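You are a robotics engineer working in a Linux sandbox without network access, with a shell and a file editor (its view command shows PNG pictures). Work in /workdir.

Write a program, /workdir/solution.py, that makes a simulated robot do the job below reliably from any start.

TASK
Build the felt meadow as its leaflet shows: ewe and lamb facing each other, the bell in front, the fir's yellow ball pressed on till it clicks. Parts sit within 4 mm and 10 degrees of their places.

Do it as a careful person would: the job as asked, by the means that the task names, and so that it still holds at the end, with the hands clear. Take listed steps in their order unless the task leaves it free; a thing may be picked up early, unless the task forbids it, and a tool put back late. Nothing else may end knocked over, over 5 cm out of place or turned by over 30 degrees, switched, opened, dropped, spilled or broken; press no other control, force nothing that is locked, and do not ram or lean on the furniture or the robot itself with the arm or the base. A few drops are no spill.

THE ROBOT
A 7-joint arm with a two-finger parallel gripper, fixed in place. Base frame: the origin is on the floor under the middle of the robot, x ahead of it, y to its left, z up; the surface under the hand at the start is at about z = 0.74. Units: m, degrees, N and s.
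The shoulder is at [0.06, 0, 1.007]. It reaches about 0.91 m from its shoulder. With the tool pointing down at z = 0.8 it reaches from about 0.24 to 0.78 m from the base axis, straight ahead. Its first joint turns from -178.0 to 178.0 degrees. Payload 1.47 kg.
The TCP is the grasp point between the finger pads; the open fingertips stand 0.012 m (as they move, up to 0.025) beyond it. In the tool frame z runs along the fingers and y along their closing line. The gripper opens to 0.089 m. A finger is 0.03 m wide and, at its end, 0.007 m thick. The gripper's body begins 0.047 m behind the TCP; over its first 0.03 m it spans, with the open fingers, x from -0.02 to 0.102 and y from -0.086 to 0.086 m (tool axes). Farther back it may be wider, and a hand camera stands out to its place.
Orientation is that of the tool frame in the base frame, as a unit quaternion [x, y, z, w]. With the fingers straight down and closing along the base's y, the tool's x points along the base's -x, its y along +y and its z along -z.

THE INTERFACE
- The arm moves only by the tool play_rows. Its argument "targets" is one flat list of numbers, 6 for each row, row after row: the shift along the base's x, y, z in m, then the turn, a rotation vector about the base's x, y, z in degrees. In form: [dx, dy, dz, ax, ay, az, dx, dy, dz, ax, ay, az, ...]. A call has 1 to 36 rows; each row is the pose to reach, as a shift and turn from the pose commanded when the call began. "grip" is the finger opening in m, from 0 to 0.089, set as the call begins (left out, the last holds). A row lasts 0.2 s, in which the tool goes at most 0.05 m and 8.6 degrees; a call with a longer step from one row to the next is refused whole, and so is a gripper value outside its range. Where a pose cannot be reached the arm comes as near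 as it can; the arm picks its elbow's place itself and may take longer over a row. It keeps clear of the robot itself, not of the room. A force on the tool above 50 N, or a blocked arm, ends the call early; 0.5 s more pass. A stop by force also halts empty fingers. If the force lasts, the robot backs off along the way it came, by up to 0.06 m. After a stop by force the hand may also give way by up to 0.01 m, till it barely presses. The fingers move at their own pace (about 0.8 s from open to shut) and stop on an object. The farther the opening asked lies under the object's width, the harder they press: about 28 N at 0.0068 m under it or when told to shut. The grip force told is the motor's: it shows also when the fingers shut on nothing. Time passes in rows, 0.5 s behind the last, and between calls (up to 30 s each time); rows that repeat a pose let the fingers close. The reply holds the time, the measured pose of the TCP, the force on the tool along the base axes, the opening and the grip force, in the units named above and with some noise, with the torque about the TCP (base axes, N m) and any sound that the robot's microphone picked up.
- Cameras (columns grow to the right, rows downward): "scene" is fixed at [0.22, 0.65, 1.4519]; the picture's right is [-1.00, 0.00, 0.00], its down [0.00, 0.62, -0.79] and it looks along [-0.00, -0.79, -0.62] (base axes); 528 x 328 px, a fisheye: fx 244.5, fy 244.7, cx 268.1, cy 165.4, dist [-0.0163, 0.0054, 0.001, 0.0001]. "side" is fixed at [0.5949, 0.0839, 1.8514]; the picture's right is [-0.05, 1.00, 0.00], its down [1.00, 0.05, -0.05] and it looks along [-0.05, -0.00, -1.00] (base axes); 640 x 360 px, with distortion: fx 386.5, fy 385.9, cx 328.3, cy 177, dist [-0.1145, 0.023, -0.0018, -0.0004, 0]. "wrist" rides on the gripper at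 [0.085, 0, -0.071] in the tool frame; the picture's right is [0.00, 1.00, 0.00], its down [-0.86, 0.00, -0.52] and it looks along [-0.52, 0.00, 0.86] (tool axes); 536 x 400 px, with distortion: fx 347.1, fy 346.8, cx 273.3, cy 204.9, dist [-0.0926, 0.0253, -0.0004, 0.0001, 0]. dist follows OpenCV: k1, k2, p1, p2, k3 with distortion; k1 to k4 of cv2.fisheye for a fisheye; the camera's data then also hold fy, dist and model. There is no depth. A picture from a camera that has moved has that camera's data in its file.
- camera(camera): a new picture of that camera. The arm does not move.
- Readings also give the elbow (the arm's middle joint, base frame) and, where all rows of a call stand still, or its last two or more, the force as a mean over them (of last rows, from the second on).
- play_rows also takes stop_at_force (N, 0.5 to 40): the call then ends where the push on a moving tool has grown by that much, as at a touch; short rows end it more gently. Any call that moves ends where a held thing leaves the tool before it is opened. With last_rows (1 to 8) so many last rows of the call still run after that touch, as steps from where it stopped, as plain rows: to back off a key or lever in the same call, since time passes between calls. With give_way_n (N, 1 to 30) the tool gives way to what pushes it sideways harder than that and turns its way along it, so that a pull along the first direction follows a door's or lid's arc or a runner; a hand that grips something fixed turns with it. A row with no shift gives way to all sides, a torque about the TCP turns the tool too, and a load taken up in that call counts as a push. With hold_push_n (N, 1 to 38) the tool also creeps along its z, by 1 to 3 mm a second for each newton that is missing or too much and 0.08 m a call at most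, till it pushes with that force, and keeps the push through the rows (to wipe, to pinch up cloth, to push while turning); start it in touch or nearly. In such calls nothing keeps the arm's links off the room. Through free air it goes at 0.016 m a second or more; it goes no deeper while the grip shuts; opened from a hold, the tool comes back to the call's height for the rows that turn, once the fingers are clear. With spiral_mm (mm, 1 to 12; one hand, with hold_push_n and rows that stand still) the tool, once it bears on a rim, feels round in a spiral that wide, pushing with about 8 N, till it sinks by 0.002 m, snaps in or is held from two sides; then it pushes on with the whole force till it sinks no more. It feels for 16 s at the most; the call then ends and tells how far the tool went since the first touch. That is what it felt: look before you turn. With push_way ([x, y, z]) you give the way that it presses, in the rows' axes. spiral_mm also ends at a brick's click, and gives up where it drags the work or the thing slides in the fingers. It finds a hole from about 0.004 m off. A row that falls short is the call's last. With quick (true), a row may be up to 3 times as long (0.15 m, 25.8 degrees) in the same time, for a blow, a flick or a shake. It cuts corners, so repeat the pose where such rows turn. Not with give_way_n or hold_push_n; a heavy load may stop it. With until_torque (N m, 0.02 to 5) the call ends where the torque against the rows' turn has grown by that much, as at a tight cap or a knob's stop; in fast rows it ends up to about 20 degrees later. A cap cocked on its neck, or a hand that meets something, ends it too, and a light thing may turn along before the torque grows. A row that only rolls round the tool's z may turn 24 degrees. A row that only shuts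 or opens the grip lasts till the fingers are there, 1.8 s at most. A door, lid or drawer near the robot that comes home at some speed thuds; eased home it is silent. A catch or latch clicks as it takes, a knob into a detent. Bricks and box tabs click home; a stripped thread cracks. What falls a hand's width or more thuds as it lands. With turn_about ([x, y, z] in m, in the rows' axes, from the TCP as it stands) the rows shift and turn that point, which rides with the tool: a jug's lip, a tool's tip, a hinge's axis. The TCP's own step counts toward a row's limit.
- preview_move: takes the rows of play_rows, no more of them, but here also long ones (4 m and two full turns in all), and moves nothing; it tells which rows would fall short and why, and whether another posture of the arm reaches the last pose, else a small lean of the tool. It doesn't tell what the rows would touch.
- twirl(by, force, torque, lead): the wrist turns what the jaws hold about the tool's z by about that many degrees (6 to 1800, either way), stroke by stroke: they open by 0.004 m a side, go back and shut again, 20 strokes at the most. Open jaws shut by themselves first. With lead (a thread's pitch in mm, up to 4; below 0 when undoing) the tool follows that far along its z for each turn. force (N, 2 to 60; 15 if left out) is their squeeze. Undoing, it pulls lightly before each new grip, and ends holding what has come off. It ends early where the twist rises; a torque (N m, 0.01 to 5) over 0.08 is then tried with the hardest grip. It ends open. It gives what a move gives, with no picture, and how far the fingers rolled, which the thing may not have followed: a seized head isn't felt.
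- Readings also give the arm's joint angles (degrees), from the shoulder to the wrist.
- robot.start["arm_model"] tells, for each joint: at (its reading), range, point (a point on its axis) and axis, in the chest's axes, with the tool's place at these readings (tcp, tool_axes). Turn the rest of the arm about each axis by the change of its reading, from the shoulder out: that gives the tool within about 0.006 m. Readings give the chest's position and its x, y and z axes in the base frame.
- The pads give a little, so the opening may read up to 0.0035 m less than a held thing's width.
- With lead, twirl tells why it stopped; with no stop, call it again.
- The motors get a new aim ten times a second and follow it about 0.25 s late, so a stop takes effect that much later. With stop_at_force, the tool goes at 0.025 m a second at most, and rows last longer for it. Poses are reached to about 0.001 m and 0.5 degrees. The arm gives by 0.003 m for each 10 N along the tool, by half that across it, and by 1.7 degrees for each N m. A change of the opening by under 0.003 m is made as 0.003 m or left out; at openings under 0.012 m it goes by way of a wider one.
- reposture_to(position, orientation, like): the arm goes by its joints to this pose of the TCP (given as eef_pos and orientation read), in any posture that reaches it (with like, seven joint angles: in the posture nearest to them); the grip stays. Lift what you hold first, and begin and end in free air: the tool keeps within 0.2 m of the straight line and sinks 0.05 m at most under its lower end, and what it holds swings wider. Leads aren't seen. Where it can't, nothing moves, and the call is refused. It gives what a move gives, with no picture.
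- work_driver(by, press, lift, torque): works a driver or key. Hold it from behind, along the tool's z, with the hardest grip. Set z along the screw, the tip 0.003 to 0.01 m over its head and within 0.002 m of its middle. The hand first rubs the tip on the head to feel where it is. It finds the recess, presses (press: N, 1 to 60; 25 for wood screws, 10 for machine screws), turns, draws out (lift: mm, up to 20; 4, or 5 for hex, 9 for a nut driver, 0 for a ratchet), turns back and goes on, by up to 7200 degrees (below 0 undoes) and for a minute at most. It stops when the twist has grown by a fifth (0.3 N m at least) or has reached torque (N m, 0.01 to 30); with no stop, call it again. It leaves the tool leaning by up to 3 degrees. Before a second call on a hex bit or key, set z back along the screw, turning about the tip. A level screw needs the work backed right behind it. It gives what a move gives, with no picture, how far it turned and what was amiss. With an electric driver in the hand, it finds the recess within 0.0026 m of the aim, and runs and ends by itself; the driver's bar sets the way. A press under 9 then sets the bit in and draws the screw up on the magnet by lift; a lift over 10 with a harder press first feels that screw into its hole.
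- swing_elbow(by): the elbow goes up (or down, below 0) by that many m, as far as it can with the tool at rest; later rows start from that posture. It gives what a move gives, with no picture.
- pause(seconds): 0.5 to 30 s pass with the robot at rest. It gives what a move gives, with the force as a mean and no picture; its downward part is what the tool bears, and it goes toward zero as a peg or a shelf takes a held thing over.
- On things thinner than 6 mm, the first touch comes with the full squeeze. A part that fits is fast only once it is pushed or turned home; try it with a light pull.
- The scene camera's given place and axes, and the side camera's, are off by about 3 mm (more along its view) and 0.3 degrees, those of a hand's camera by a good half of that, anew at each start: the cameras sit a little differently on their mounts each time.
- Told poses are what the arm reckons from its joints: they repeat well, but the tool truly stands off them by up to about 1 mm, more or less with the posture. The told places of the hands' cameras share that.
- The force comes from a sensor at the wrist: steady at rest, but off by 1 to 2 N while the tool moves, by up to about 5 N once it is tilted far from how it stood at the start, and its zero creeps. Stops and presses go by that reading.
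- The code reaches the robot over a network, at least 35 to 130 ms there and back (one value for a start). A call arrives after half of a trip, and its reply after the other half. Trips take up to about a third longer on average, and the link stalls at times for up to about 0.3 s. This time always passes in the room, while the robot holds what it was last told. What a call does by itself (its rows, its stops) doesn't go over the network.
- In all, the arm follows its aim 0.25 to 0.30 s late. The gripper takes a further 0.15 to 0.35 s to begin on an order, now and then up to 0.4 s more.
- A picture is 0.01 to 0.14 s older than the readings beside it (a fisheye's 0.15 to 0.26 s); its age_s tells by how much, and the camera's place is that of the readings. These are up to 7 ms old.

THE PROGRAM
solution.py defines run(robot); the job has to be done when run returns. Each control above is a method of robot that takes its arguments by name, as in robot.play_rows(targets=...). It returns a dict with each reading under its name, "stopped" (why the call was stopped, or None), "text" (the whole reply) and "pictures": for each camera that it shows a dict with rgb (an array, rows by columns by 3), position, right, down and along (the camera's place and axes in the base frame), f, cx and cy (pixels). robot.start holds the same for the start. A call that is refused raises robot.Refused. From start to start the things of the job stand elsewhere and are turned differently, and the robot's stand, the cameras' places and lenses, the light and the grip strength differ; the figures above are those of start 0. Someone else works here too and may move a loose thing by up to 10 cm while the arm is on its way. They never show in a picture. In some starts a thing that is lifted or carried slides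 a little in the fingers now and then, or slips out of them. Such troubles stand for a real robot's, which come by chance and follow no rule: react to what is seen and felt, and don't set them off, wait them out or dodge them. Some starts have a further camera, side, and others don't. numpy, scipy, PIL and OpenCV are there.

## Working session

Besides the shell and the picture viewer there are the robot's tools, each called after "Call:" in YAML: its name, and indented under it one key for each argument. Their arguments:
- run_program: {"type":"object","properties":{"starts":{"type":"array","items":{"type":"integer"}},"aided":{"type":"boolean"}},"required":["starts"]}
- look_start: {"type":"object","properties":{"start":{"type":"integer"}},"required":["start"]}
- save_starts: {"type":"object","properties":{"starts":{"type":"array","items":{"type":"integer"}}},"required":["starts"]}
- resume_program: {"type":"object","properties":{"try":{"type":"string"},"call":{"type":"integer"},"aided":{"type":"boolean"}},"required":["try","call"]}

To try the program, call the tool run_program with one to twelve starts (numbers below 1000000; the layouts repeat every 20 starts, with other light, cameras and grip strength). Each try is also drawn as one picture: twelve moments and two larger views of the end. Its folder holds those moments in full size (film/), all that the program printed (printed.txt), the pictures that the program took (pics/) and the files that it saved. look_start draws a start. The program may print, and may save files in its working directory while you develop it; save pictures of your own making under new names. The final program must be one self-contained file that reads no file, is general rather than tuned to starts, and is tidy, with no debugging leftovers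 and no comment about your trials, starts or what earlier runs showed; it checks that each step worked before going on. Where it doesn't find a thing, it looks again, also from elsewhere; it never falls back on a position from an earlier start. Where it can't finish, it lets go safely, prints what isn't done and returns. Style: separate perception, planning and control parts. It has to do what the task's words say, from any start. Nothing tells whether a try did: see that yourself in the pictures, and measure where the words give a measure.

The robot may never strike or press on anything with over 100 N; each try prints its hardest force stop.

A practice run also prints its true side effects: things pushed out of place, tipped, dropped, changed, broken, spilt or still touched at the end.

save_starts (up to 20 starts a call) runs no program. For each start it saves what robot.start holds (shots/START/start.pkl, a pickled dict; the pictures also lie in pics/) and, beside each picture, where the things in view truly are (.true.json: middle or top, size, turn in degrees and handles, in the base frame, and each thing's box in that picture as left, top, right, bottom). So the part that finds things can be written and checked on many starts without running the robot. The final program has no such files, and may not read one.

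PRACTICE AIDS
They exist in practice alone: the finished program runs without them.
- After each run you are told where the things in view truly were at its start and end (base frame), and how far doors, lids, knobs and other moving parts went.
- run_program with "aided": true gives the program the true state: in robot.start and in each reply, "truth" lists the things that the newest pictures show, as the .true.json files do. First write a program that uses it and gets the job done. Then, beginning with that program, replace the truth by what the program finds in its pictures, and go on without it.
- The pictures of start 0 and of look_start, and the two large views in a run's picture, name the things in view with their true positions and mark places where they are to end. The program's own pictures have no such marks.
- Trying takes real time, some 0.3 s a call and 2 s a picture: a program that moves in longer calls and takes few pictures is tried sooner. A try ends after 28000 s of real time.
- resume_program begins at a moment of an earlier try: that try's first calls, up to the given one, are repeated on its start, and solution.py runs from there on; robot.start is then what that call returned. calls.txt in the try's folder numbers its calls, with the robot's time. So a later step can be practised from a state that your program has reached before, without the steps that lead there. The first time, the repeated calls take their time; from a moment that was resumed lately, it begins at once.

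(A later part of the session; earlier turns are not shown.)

View /workdir/tmp/a.png

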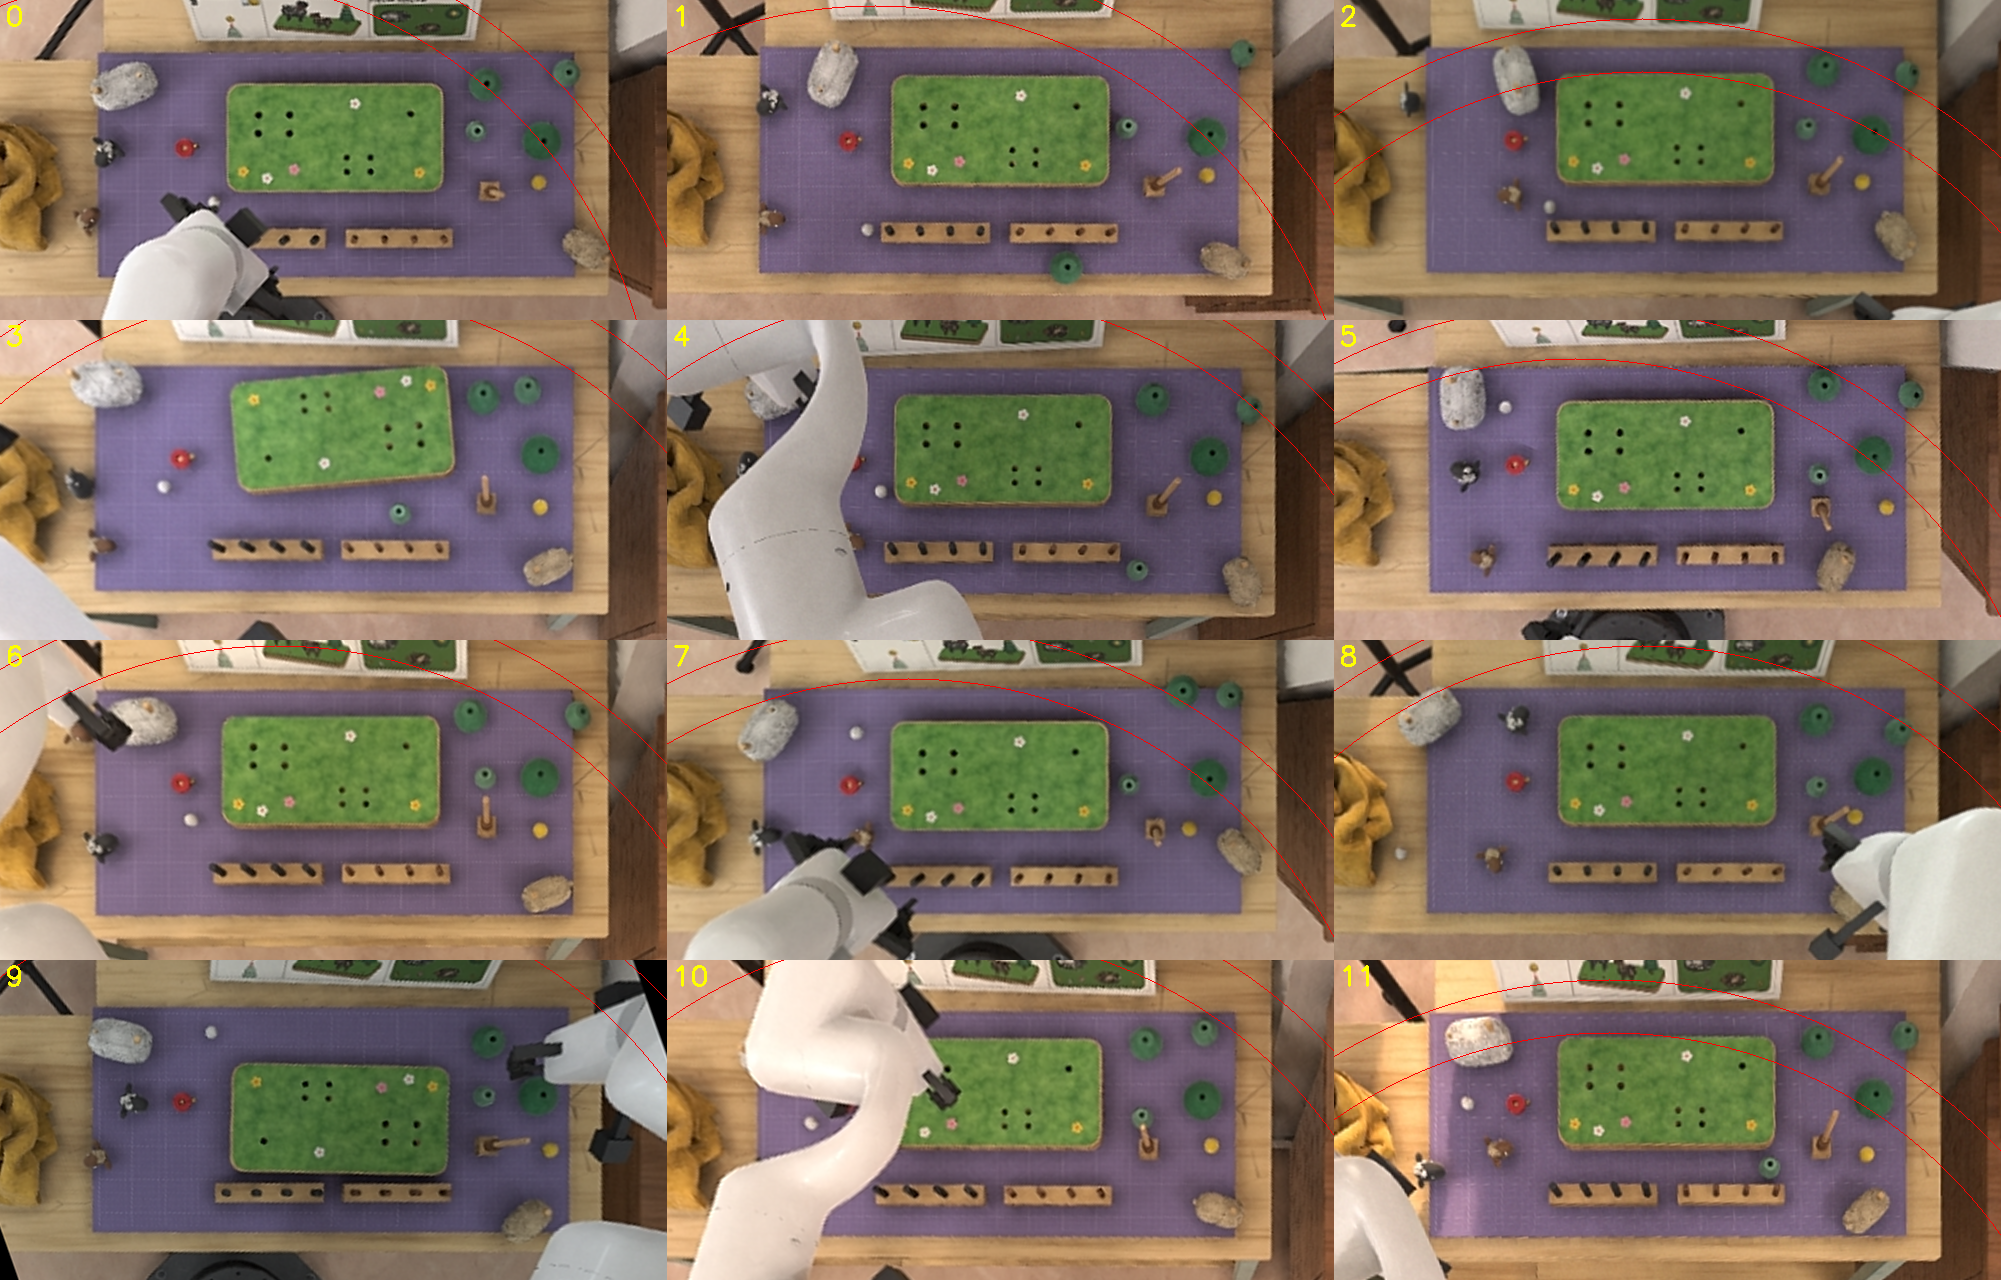

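View /workdir/tmp/b.png

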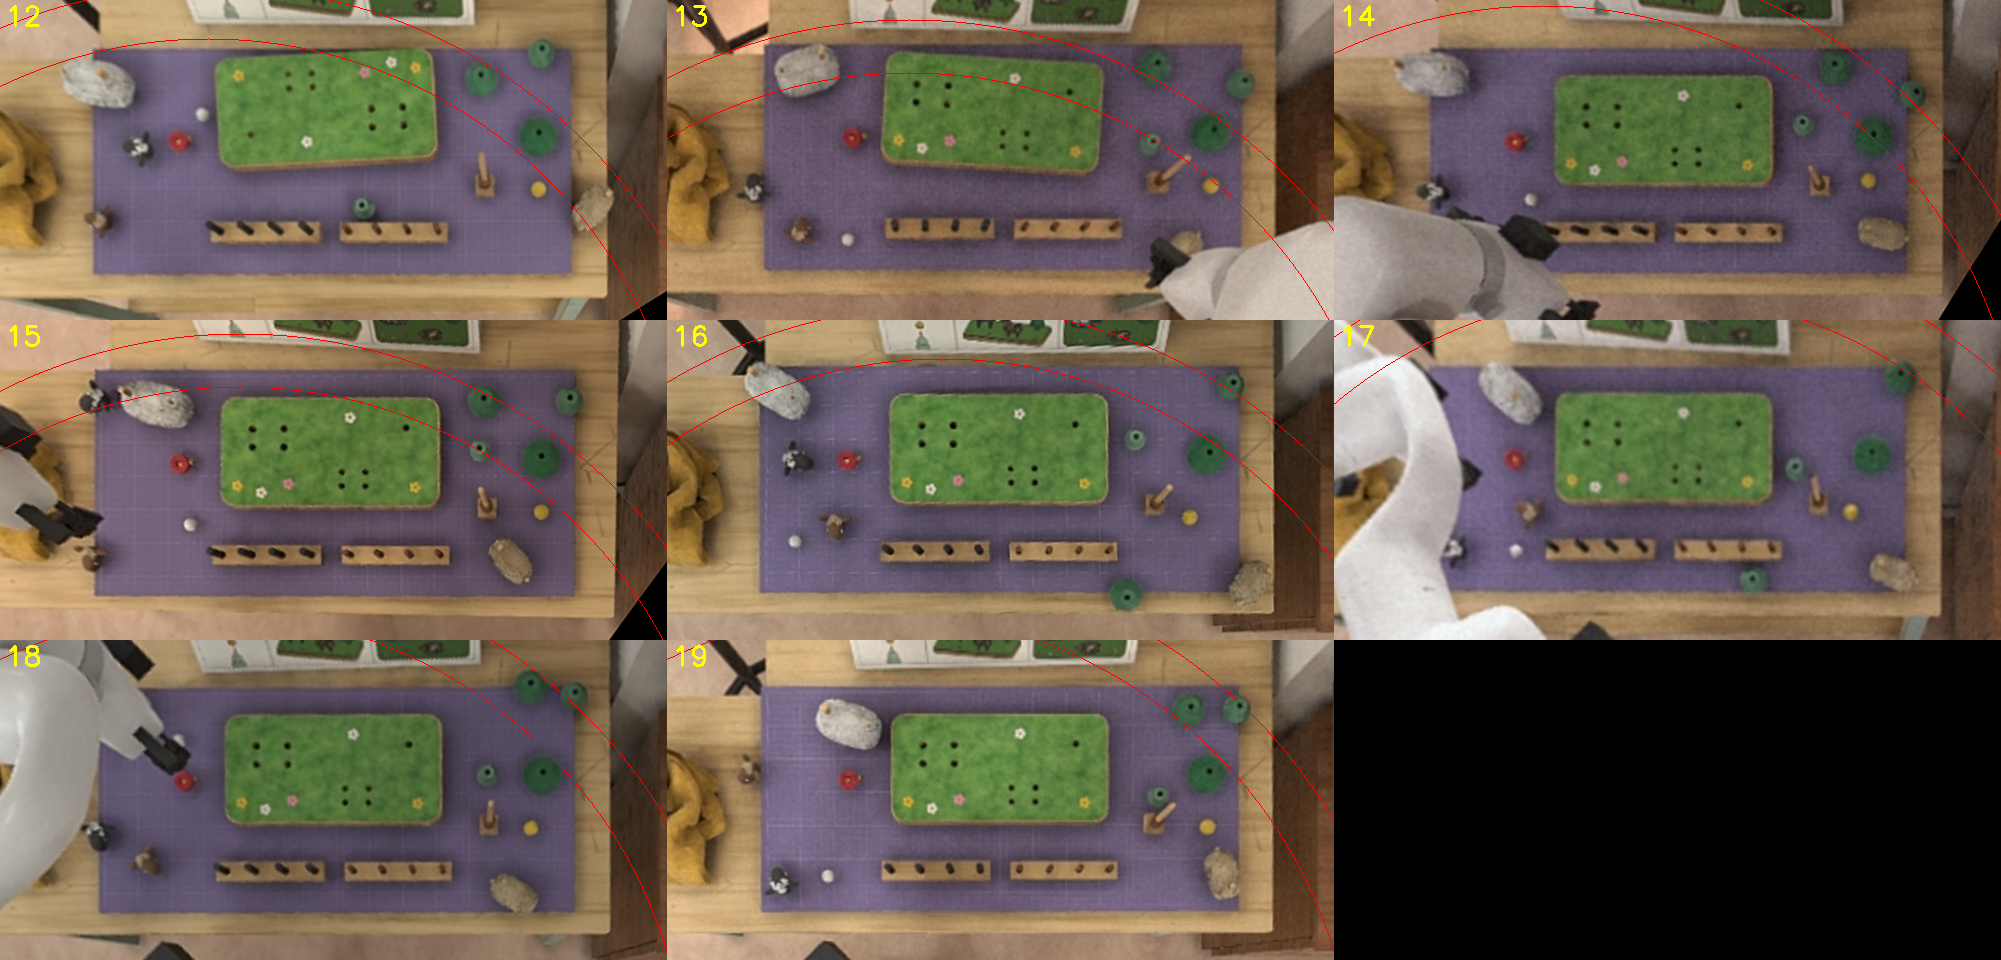

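```bash
cd /workdir; ls; ls dev tmp runs; cat dev/base.py; cat dev/cam.py
```

```text
dev
pics
runs
shots
solution.py
start0
tmp
dev:
base.py
cam.py
exp.py
shapefit.py

runs:
002_start9
003_start9
004_start9
005_start17
006_start9
007_start9
008_start9
009_start9
010_start9
011_start9
012_start9
013_start29
013_start49
013_start69
014_start49
014_start9

tmp:
a.png
all_scene.png
all_side.png
all_wrist.png
b.png
ba.py
ba2.py
ba9.py
c.png
env.py
env2.py
fix17.npy
fix9.npy
g.py
m.py
mont.py
ortho.py
pm.py
s0_scene.png
s0_side.png
s0_wrist.png
sf1.py
sf2.py
sf3.py
side1.png
side12.png
side3.png
side6.png
t.py
t.txt
under.py
import numpy as np, cv2, pickle, time
from scipy.spatial.transform import Rotation as Rot
np.set_printoptions(precision=4, suppress=True, linewidth=160)
def unit(v): v=np.asarray(v,float); return v/np.linalg.norm(v)
RD=Rot.from_quat([0,1,0,0])
def down(yaw, lean=0, roll=0):
    return Rot.from_euler('ZYX',[yaw,-lean,roll],degrees=True)*RD
def angles(R):
    y,l,r=(R*RD.inv()).as_euler('ZYX',degrees=True); return np.array([y,-l,r])
CAM=np.array([0.085,0,-0.071])
def wrap(a): return (a+180)%360-180
class Arm:
    def __init__(s,robot):
        s.r=robot; s.take(robot.start); s.t0=time.time()
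    def take(s,r):
        s.last=r; s.p=np.array(r['eef_pos']); s.R=Rot.from_quat(r['orientation'])
        if r['stopped'] and 'as was asked' not in r['stopped'] and 'sank' not in r['stopped']: print('STOP',r['stopped'])
        return r
    def rows(s,poses,**kw):
        t=[]
        for p,R in poses: t+=list(np.asarray(p)-s.p)+list((R*s.R.inv()).as_rotvec(degrees=True))
        return s.take(s.r.play_rows(targets=[float(x) for x in t],**kw))
    def go(s,p,R=None,step=0.045,hold=0,**kw):
        p=np.array(p,float); R=s.R if R is None else R
        a0,a1=angles(s.R),angles(R)
        az=lambda q: np.degrees(np.arctan2(q[1],q[0]-0.06))
        j7=s.last['joint angles']; 
        cur=az(s.p)+180-j7[6]-(az(s.p)-j7[0]-j7[2])*0.5
        a0[0]=cur+wrap(a0[0]-cur)
        a1[0]=az(p)+180+wrap(a1[0]-az(p)-180)
        d=p-s.p; w=a1-a0; p0=s.p
        n=int(max(1,np.ceil(np.linalg.norm(d)/step),np.ceil(np.abs(w).sum()/8)))
        P=[(p0+d*k/n,down(*(a0+w*k/n))) for k in range(1,n+1)]+[(p,R)]*hold
        for i in range(0,len(P),20):
            r=s.rows(P[i:i+20],**kw)
            if r['stopped']: break
        e=s.p-p; ea=(s.R*R.inv()).as_rotvec(degrees=True)
        if np.linalg.norm(e)>0.002 and not kw: print('off',e)
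        s.err=np.r_[e*1000,ea]
        return r
    def shot(s,name,cam='wrist'):
        r=s.r.camera(camera=cam); r=dict(r); r['state']=s.last
        pickle.dump(r,open(f'{name}.pkl','wb'))
        return r
    def view(s,target,yaw,elev,dist):
        R=down(yaw,58.85-elev)
        along=R.apply([-0.517,0,0.856])
        return np.array(target)-along*dist-R.apply(CAM),R
    def grip(s,w):
        return s.rows([(s.p,s.R)],grip=w)
import numpy as np, cv2, pickle
from scipy.spatial.transform import Rotation as Rot
np.set_printoptions(precision=4, suppress=True, linewidth=180)
class View:
    def __init__(s,pic,fix=None):
        s.rgb=pic['rgb']; s.pic=pic
        s.K=np.array([[pic['f'],0,pic['cx']],[0,pic['fy'],pic['cy']],[0,0,1]]); s.d=np.array(pic['dist'],float)
        R=np.array([pic['right'],pic['down'],pic['along']]).T
        u,_,v=np.linalg.svd(R); s.R0=u@v; s.p0=np.array(pic['position'],float)
        s.setfix(np.zeros(6) if fix is None else fix)
    def setfix(s,fix):
        s.R=s.R0@Rot.from_rotvec(fix[3:6]).as_matrix(); s.p=s.p0+s.R0@fix[:3]
    def proj(s,P):
        Q=(np.asarray(P,float)-s.p)@s.R
        x=Q[...,0]/Q[...,2]; y=Q[...,1]/Q[...,2]; r=x*x+y*y; k1,k2,p1,p2,k3=s.d
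        g=1+r*(k1+r*(k2+r*k3))
        return np.stack([s.K[0,0]*(x*g+2*p1*x*y+p2*(r+2*x*x))+s.K[0,2], s.K[1,1]*(y*g+p1*(r+2*y*y)+2*p2*x*y)+s.K[1,2]],-1)
    def ray(s,uv):
        uv=np.asarray(uv,float); n=cv2.undistortPointsIter(uv.reshape(-1,1,2),s.K,s.d,None,None,(3,30,1e-9)).reshape(uv.shape)
        d=np.concatenate([n,np.ones(n.shape[:-1]+(1,))],-1)@s.R.T
        return d/np.linalg.norm(d,axis=-1,keepdims=True)
    def plane(s,uv,z):
        d=s.ray(uv); return s.p+d*((z-s.p[2])/d[...,2:3])
def load(f,fix=None):
    r=pickle.load(open(f,'rb')); v=View(r['pictures']['wrist'],fix); v.state=r.get('state'); return v
```

```bash
cd /workdir; cat dev/exp.py; cat dev/shapefit.py; cat tmp/ortho.py; cat tmp/pm.py
```

```text
def rz(a): return Rot.from_euler('z',a,degrees=True)
SL=np.array([0.4292,-0.0887,0]); SY=88.97
def slab(x,y,z=0): return SL+rz(SY).apply([x/1000,y/1000,0])+[0,0,z]
def tip(w):
    y=0.035465-(0.0888-w)/2; return 0.012+np.sqrt(0.055**2-y*y)-0.04204
def rep(a,tag):
    r=a.last; print(f"{tag:14s} t={r['time']:.1f} p={a.p*1000} ang={angles(a.R).round(1)} F={r['force']} T={r['wrist_torque']} w={r['grip_width']} gf={r['gripper_force']}", (r['stopped'] or '')[15:45])
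    for l in r['text'].split('\n'):
        if not l.split(':')[0] in('time','eef_pos','orientation','force','wrist_torque','grip_width','gripper_force','joint angles','elbow','chest position','chest axes',"joints allow a turn about the tool's z of",'stops so far') and not l.startswith('stopped in'): print('      |',l)
def over(a,p,R,z=0.92,**kw):
    if a.p[2]<z-0.005: a.go([a.p[0],a.p[1],z])
    a.go([p[0],p[1],max(z,p[2])],R,**kw)
def pick(a,p,R,wopen,wshut=0,z=0.92,tag=''):
    over(a,p,R,z,grip=wopen); a.go(np.array(p)+[0,0,0.02],R); a.go(p,R,step=0.01,hold=1); rep(a,tag+' at')
    a.grip(wshut); rep(a,tag+' shut')
    a.go(np.array(p)+[0,0,0.02],R,step=0.01,hold=1); rep(a,tag+' lift')
def lower(a,dz,step,n,tag):
    for i in range(n):
        a.rows([(a.p+[0,0,-dz],a.R)]*3); rep(a,tag)
        if a.last['force'][2]>step: break
def rep(a,tag):
    r=a.last; print(f"{tag:12s} t={r['time']:.0f} p={(a.p*1000).round(1)} ang={angles(a.R).round(1)} F={r.get('mean force',r['force'])} T={r['wrist_torque']} w={r['grip_width']} gf={r['gripper_force']}", (r['stopped'] or '')[15:45])
    for l in r['text'].split('\n'):
        if not l.split(':')[0] in('time','eef_pos','orientation','force','mean force','wrist_torque','grip_width','gripper_force','joint angles','elbow','chest position','chest axes',"joints allow a turn about the tool's z of",'stops so far') and not l.startswith('stopped in'): print('      |',l)
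def settle(a,p,R):
    for i in range(4):
        if np.linalg.norm(a.p-p)<0.0004 and (a.R*R.inv()).magnitude()<0.006: break
        a.rows([(p,R)]*2)
def take(a,name,c,yaw,w,gy=0,z=0.94):
    R=down(yaw); p=np.array(c)/1000+[0,0,tip((gy or w)/1000)]
    over(a,p,R,z,grip=w/1000+0.016,hold=1); a.go(p+[0,0,0.03],R,step=0.03,hold=1); a.go(p,R,step=0.01,hold=2); settle(a,p,R)
    a.rows([(a.p,a.R)]*2,grip=gy/1000); rep(a,name+' shut')
    a.go(p+[0,0,0.025],R,step=0.01,hold=1)
def put(a,name,c,yaw,w,depth,z=0.94,fmax=6,step=0.002,gy=0,release=True):
    # c: finger tip middle when the part just meets the rim
    R=down(yaw); p=np.array(c)/1000+[0,0,tip((gy or w)/1000)]
    over(a,p,R,z,hold=1); a.go(p+[0,0,0.02],R,step=0.03,hold=1); a.go(p+[0,0,0.002],R,step=0.008,hold=1); settle(a,p+[0,0,0.002],R); a.shot(name+'_over')
    n=0
    while p[2]-a.p[2]<depth/1000:
        a.rows([(a.p+[0,0,-step],a.R)]*2); n+=1; F=a.last['force']
        if F[2]>1.2 or abs(F[0])+abs(F[1])>2: rep(a,f'  d={(p[2]-a.p[2])*1000:.1f}')
        if F[2]>fmax: break
    rep(a,f'{name} d={(p[2]-a.p[2])*1000:.1f}'); a.shot(name+'_in')
    if F[2]>1: a.rows([(a.p+[0,0,F[2]*0.0003],a.R)]*2)
    if release:
        a.grip(w/1000+0.012); a.go(a.p+[0,0,0.03],step=0.015)
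def take(a,name,c,yaw,w,gy=0,z=0.94):
    R=down(yaw); p=np.array(c)/1000+[0,0,tip((gy or w)/1000)]
    for k in range(2):
        over(a,p,R,z,grip=w/1000+0.016); a.go(p+[0,0,0.03],R,step=0.03); a.go(p,R,step=0.01,hold=1); settle(a,p,R)
        a.rows([(a.p,a.R)]*2,grip=gy/1000); rep(a,name+' shut'); off=a.p-p
        a.go(p+[0,0,0.025],R,step=0.01); a.go([p[0],p[1],z])
        if a.last['grip_width']>0.003: return
def put(a,name,c,yaw,w,depth,z=0.94,fmax=3,step=0.002,gy=0,release=True,extra=2):
    R=down(yaw); p=np.array(c)/1000+[0,0,tip((gy or w)/1000)]
    over(a,p,R,z); a.go(p+[0,0,0.02],R,step=0.03); a.go(p+[0,0,0.002],R,step=0.008,hold=1); settle(a,p+[0,0,0.002],R); a.shot(name+'_over')
    d=lambda: (p[2]-a.p[2])*1000
    for k in range(3):
        a.go([a.p[0],a.p[1],p[2]-(depth+extra)/1000],a.R,step=step,stop_at_force=fmax); rep(a,f'{name} d={d():.1f}')
        if d()>depth-1.5 or not a.last['stopped']: break
        if d()<3 and k==0:
            a.rows([(a.p,a.R)]*3,hold_push_n=6,spiral_mm=3); rep(a,f'{name} spiral d={d():.1f}')
            if d()>depth-1.5: break
    a.shot(name+'_in')
    if release:
        a.grip(w/1000+0.012); a.go(a.p+[0,0,0.03],step=0.015); a.shot(name+'_out')
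SL=np.array([0.4290,-0.0882,0])
def S(x,y,z): return slab(x,y,z/1000)*1000
import sys; sys.path.insert(0,'/workdir/dev')
from cam import *
from scipy import ndimage as ni, optimize as op
import glob
def spow(v,e): return np.sign(v)*np.abs(v)**e
def blob(a,b,c,n=2,m=2,at=(0,0,0),taper=(0,0),floor=None,k=40):
    u,v=np.meshgrid(np.linspace(-np.pi/2,np.pi/2,k//2+1),np.linspace(0,2*np.pi,k,endpoint=False))
    d=np.stack([np.sin(u),np.cos(u)*np.cos(v),np.cos(u)*np.sin(v)],-1).reshape(-1,3)
    r=(np.abs(d[:,0])**n+(np.abs(d[:,1])**m+np.abs(d[:,2])**m)**(n/m))**(-1/n); P=d*r[:,None]
    P[:,1]*=1-taper[0]*P[:,0]; P[:,2]*=1-taper[1]*P[:,0]
    P=P*[a,b,c]+at
    if floor is not None: P[:,2]=np.maximum(P[:,2],floor)
    return P
def lathe(prof,at=(0,0,0),k=48):
    a=np.linspace(0,2*np.pi,k,endpoint=False)
    return np.vstack([np.c_[r*np.cos(a),r*np.sin(a),z+0*a] for r,z in prof])+at
def prism(prof,at=(0,0,0)):
    return np.array([[sx*h,sy*h,z] for h,z in prof for sx in(-1,1) for sy in(-1,1)])+at
def contour(v,pieces,spacing=2.0):
    out=[]; H=[]
    for P,layer,face in pieces:
        Q=(P-v.p)@v.R; xy=Q[:,:2]/Q[:,2:]*347
        idx=cv2.convexHull(xy.astype(np.float32),returnPoints=False)[:,0]; H.append((idx,xy[idx]))
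    for i,(P,layer,face) in enumerate(pieces):
        if face is not None and face@(v.p-P.mean(0))/np.linalg.norm(v.p-P.mean(0))<0.3: continue
        idx,a=H[i]; e=np.roll(a,-1,0)-a; L=np.linalg.norm(e,axis=1)+1e-9; cum=np.r_[0,np.cumsum(L)]
        s=np.arange(0.3,cum[-1],spacing); k=np.searchsorted(cum,s)-1; t=(s-cum[k])/L[k]
        n=np.c_[e[k,1],-e[k,0]]/L[k,None]; xy=a[k]+e[k]*t[:,None]
        if ((xy-a.mean(0))*n).sum()<0: n=-n
        keep=np.ones(len(s),bool)
        for j,(P2,l2,f2) in enumerate(pieces):
            if j!=i and l2>=layer and f2 is None:
                h=H[j][1].astype(np.float32); keep&=np.array([cv2.pointPolygonTest(h,(float(x),float(y)),True)<-1.0 for x,y in xy])
        out.append((i,idx[k][keep],idx[(k+1)%len(idx)][keep],t[keep],n[keep]))
    return out
def feat(v):
    if not hasattr(v,'F'):
        L=np.log(v.rgb.astype(np.float32)+25); m=L.mean(2,keepdims=True)
        v.F=np.concatenate([(L-m)*3,m*1.0],2); v.F=cv2.GaussianBlur(v.F,(0,0),0.5)
    return v.F
def edges(v,uv,n,L):
    s=np.arange(-L-1,L+1.01,0.5); t=np.c_[-n[:,1],n[:,0]]; prof=0
    for o in(-1,0,1):
        P=(uv[:,None]+n[:,None]*s[None,:,None]+t[:,None]*o).astype(np.float32)
        prof=prof+cv2.remap(feat(v),P[...,0],P[...,1],cv2.INTER_CUBIC)/3
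    g=np.linalg.norm(prof[:,2:]-prof[:,:-2],axis=2); s=s[1:-1]
    w=g*np.exp(-0.5*(s/(L*0.7))**2); k=np.clip(w.argmax(1),1,len(s)-2); r=np.arange(len(k))
    a,b,c=g[r,k-1],g[r,k],g[r,k+1]
    d=np.clip(0.5*(a-c)/np.minimum(a-2*b+c,-1e-6),-1,1)*0.5
    return s[k]+d,np.clip(b/0.15,0,1)
def fit(views,model,par,free,Ls=(8,6,4,3,2,2,2),name=None,prior={}):
    par=dict(par)
    def world(par):
        R=Rot.from_euler('ZYX',[par['yaw'],par.get('pitch',0),par.get('roll',0)],degrees=True).as_matrix(); t=np.array([par['x'],par['y'],par['z']])
        return [((P@R.T+t)/1000,l,None if f is None else R@np.array(f,float)) for P,l,f in model(par)]
    p0=dict(par)
    for it,L in enumerate(Ls):
        W=world(par); obs=[]
        for v in views:
            for i,ia,ib,t,n in contour(v,W):
                if not len(t): continue
                uv=v.proj(W[i][0][ia]*(1-t[:,None])+W[i][0][ib]*t[:,None]); d,w=edges(v,uv,n,min(L,3) if W[i][1]>0 and it>1 else L)
                obs.append((v,i,ia,ib,t,n,uv+n*d[:,None],w))
        fr=[k for k in free if it>=2 or k in('x','y','z','yaw')]
        def res(x):
            q={**par,**dict(zip(fr,x))}; W=world(q)
            return np.concatenate([((v.proj(W[i][0][ia]*(1-t[:,None])+W[i][0][ib]*t[:,None])-e)*n).sum(1)*w for v,i,ia,ib,t,n,e,w in obs]+[[(q[k]-p0[k])*prior.get(k,0.05) for k in fr]])
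        s=op.least_squares(res,[par[k] for k in fr],loss='cauchy',f_scale=max(0.5,L/4),max_nfev=12,diff_step=None); par.update(zip(fr,s.x))
    print(name,'mad px',round(np.median(np.abs(s.fun)),3),{k:round(float(par[k]),2) for k in par})
    ims=[]; W=world(par); c=np.vstack([w[0] for w in W]); 
    for v in views:
        uv=v.proj(c); m=(uv.max(0)+uv.min(0))/2; sc=380/((uv.max(0)-uv.min(0)).max()+16)
        im=cv2.warpAffine(v.rgb,np.array([[-sc,0,195+m[0]*sc],[0,-sc,195+m[1]*sc]]),(390,390),flags=cv2.INTER_CUBIC)
        for i,ia,ib,t,n in contour(v,W,3):
            for q in v.proj(W[i][0][ia]*(1-t[:,None])+W[i][0][ib]*t[:,None]): cv2.circle(im,tuple(np.round(195-(q-m)*sc).astype(int).tolist()),1,(0,255,255),-1)
        ims.append(im)
    while len(ims)%5: ims.append(ims[0]*0)
    return par,np.vstack([np.hstack(ims[i:i+5]) for i in range(0,len(ims),5)])
def views9(n):
    fix=np.load('/workdir/tmp/fix9.npy')
    return [load(f,fix) for f in sorted(glob.glob(f'/workdir/runs/004_start9/{n}?.pkl')+glob.glob(f'/workdir/runs/006_start9/{n}?.pkl'))]
import sys; sys.path.insert(0,'dev')
from cam import *
import json
def bench(i):
    T=json.load(open(f'shots/{i}/pics/000_side.true.json'))['things']+json.load(open(f'shots/{i}/pics/000_scene.true.json'))['things']
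    t=[t for t in T if t['name']=='fir trunk'][0]; a=np.radians(t['yaw'])
    R=np.array([[np.cos(a),-np.sin(a),0],[np.sin(a),np.cos(a),0],[0,0,1]])
    o=np.array(t['centre'])-R@[0.23,-0.08,0]; o[2]=0
    return o,R
if __name__=='__main__':
  ims=[]
  for i in range(20):
    v=View(pickle.load(open(f'shots/{i}/start.pkl','rb'))['pictures']['side']); o,R=bench(i)
    X,Y=np.meshgrid(np.arange(-0.5,0.5,0.0015),np.arange(0.2,-0.28,-0.0015))
    P=np.stack([X,Y,X*0+0.755],-1)@R.T+o; uv=v.proj(P).astype(np.float32)
    im=cv2.remap(v.rgb,uv[...,0],uv[...,1],cv2.INTER_CUBIC)
    b=R.T@(np.array([0.06,0,0])-o)
    for r in (0.72,0.8): cv2.circle(im,(int((b[0]+0.5)/0.0015),int((0.2-b[1])/0.0015)),int(r/0.0015),(255,0,0),1)
    cv2.putText(im,str(i),(5,25),0,0.9,(255,255,0),2); ims.append(im)
  ims.append(ims[0]*0)
  cv2.imwrite('tmp/a.png',np.vstack([np.hstack(ims[r*3:r*3+3]) for r in range(4)])[...,::-1])
  cv2.imwrite('tmp/b.png',np.vstack([np.hstack(ims[r*3:r*3+3]) for r in range(4,7)])[...,::-1])
import sys,cv2,numpy as np,pickle,os
# usage: pm.py out cols scale crop files.pkl ; rotated 180 so that up is up
out,cols,sc,crop=sys.argv[1],int(sys.argv[2]),float(sys.argv[3]),sys.argv[4]; ims=[]
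for f in sys.argv[5:]:
    if not os.path.exists(f): continue
    r=pickle.load(open(f,'rb')); p=list(r['pictures'].values())[0] if 'pictures' in r else r
    im=p['rgb'][...,::-1]
    if crop!='-':
        x0,y0,x1,y1=map(int,crop.split(',')); im=im[y0:y1,x0:x1]
    im=im[::-1,::-1].copy()
    im=cv2.resize(im,None,fx=sc,fy=sc,interpolation=cv2.INTER_CUBIC if sc>1 else cv2.INTER_AREA)
    cv2.putText(im,os.path.basename(f)[:-4],(4,14),0,0.5,(0,255,255),1); ims.append(im)
while len(ims)%cols: ims.append(np.zeros_like(ims[0]))
cv2.imwrite(out,np.vstack([np.hstack(ims[i:i+cols]) for i in range(0,len(ims),cols)]))
```

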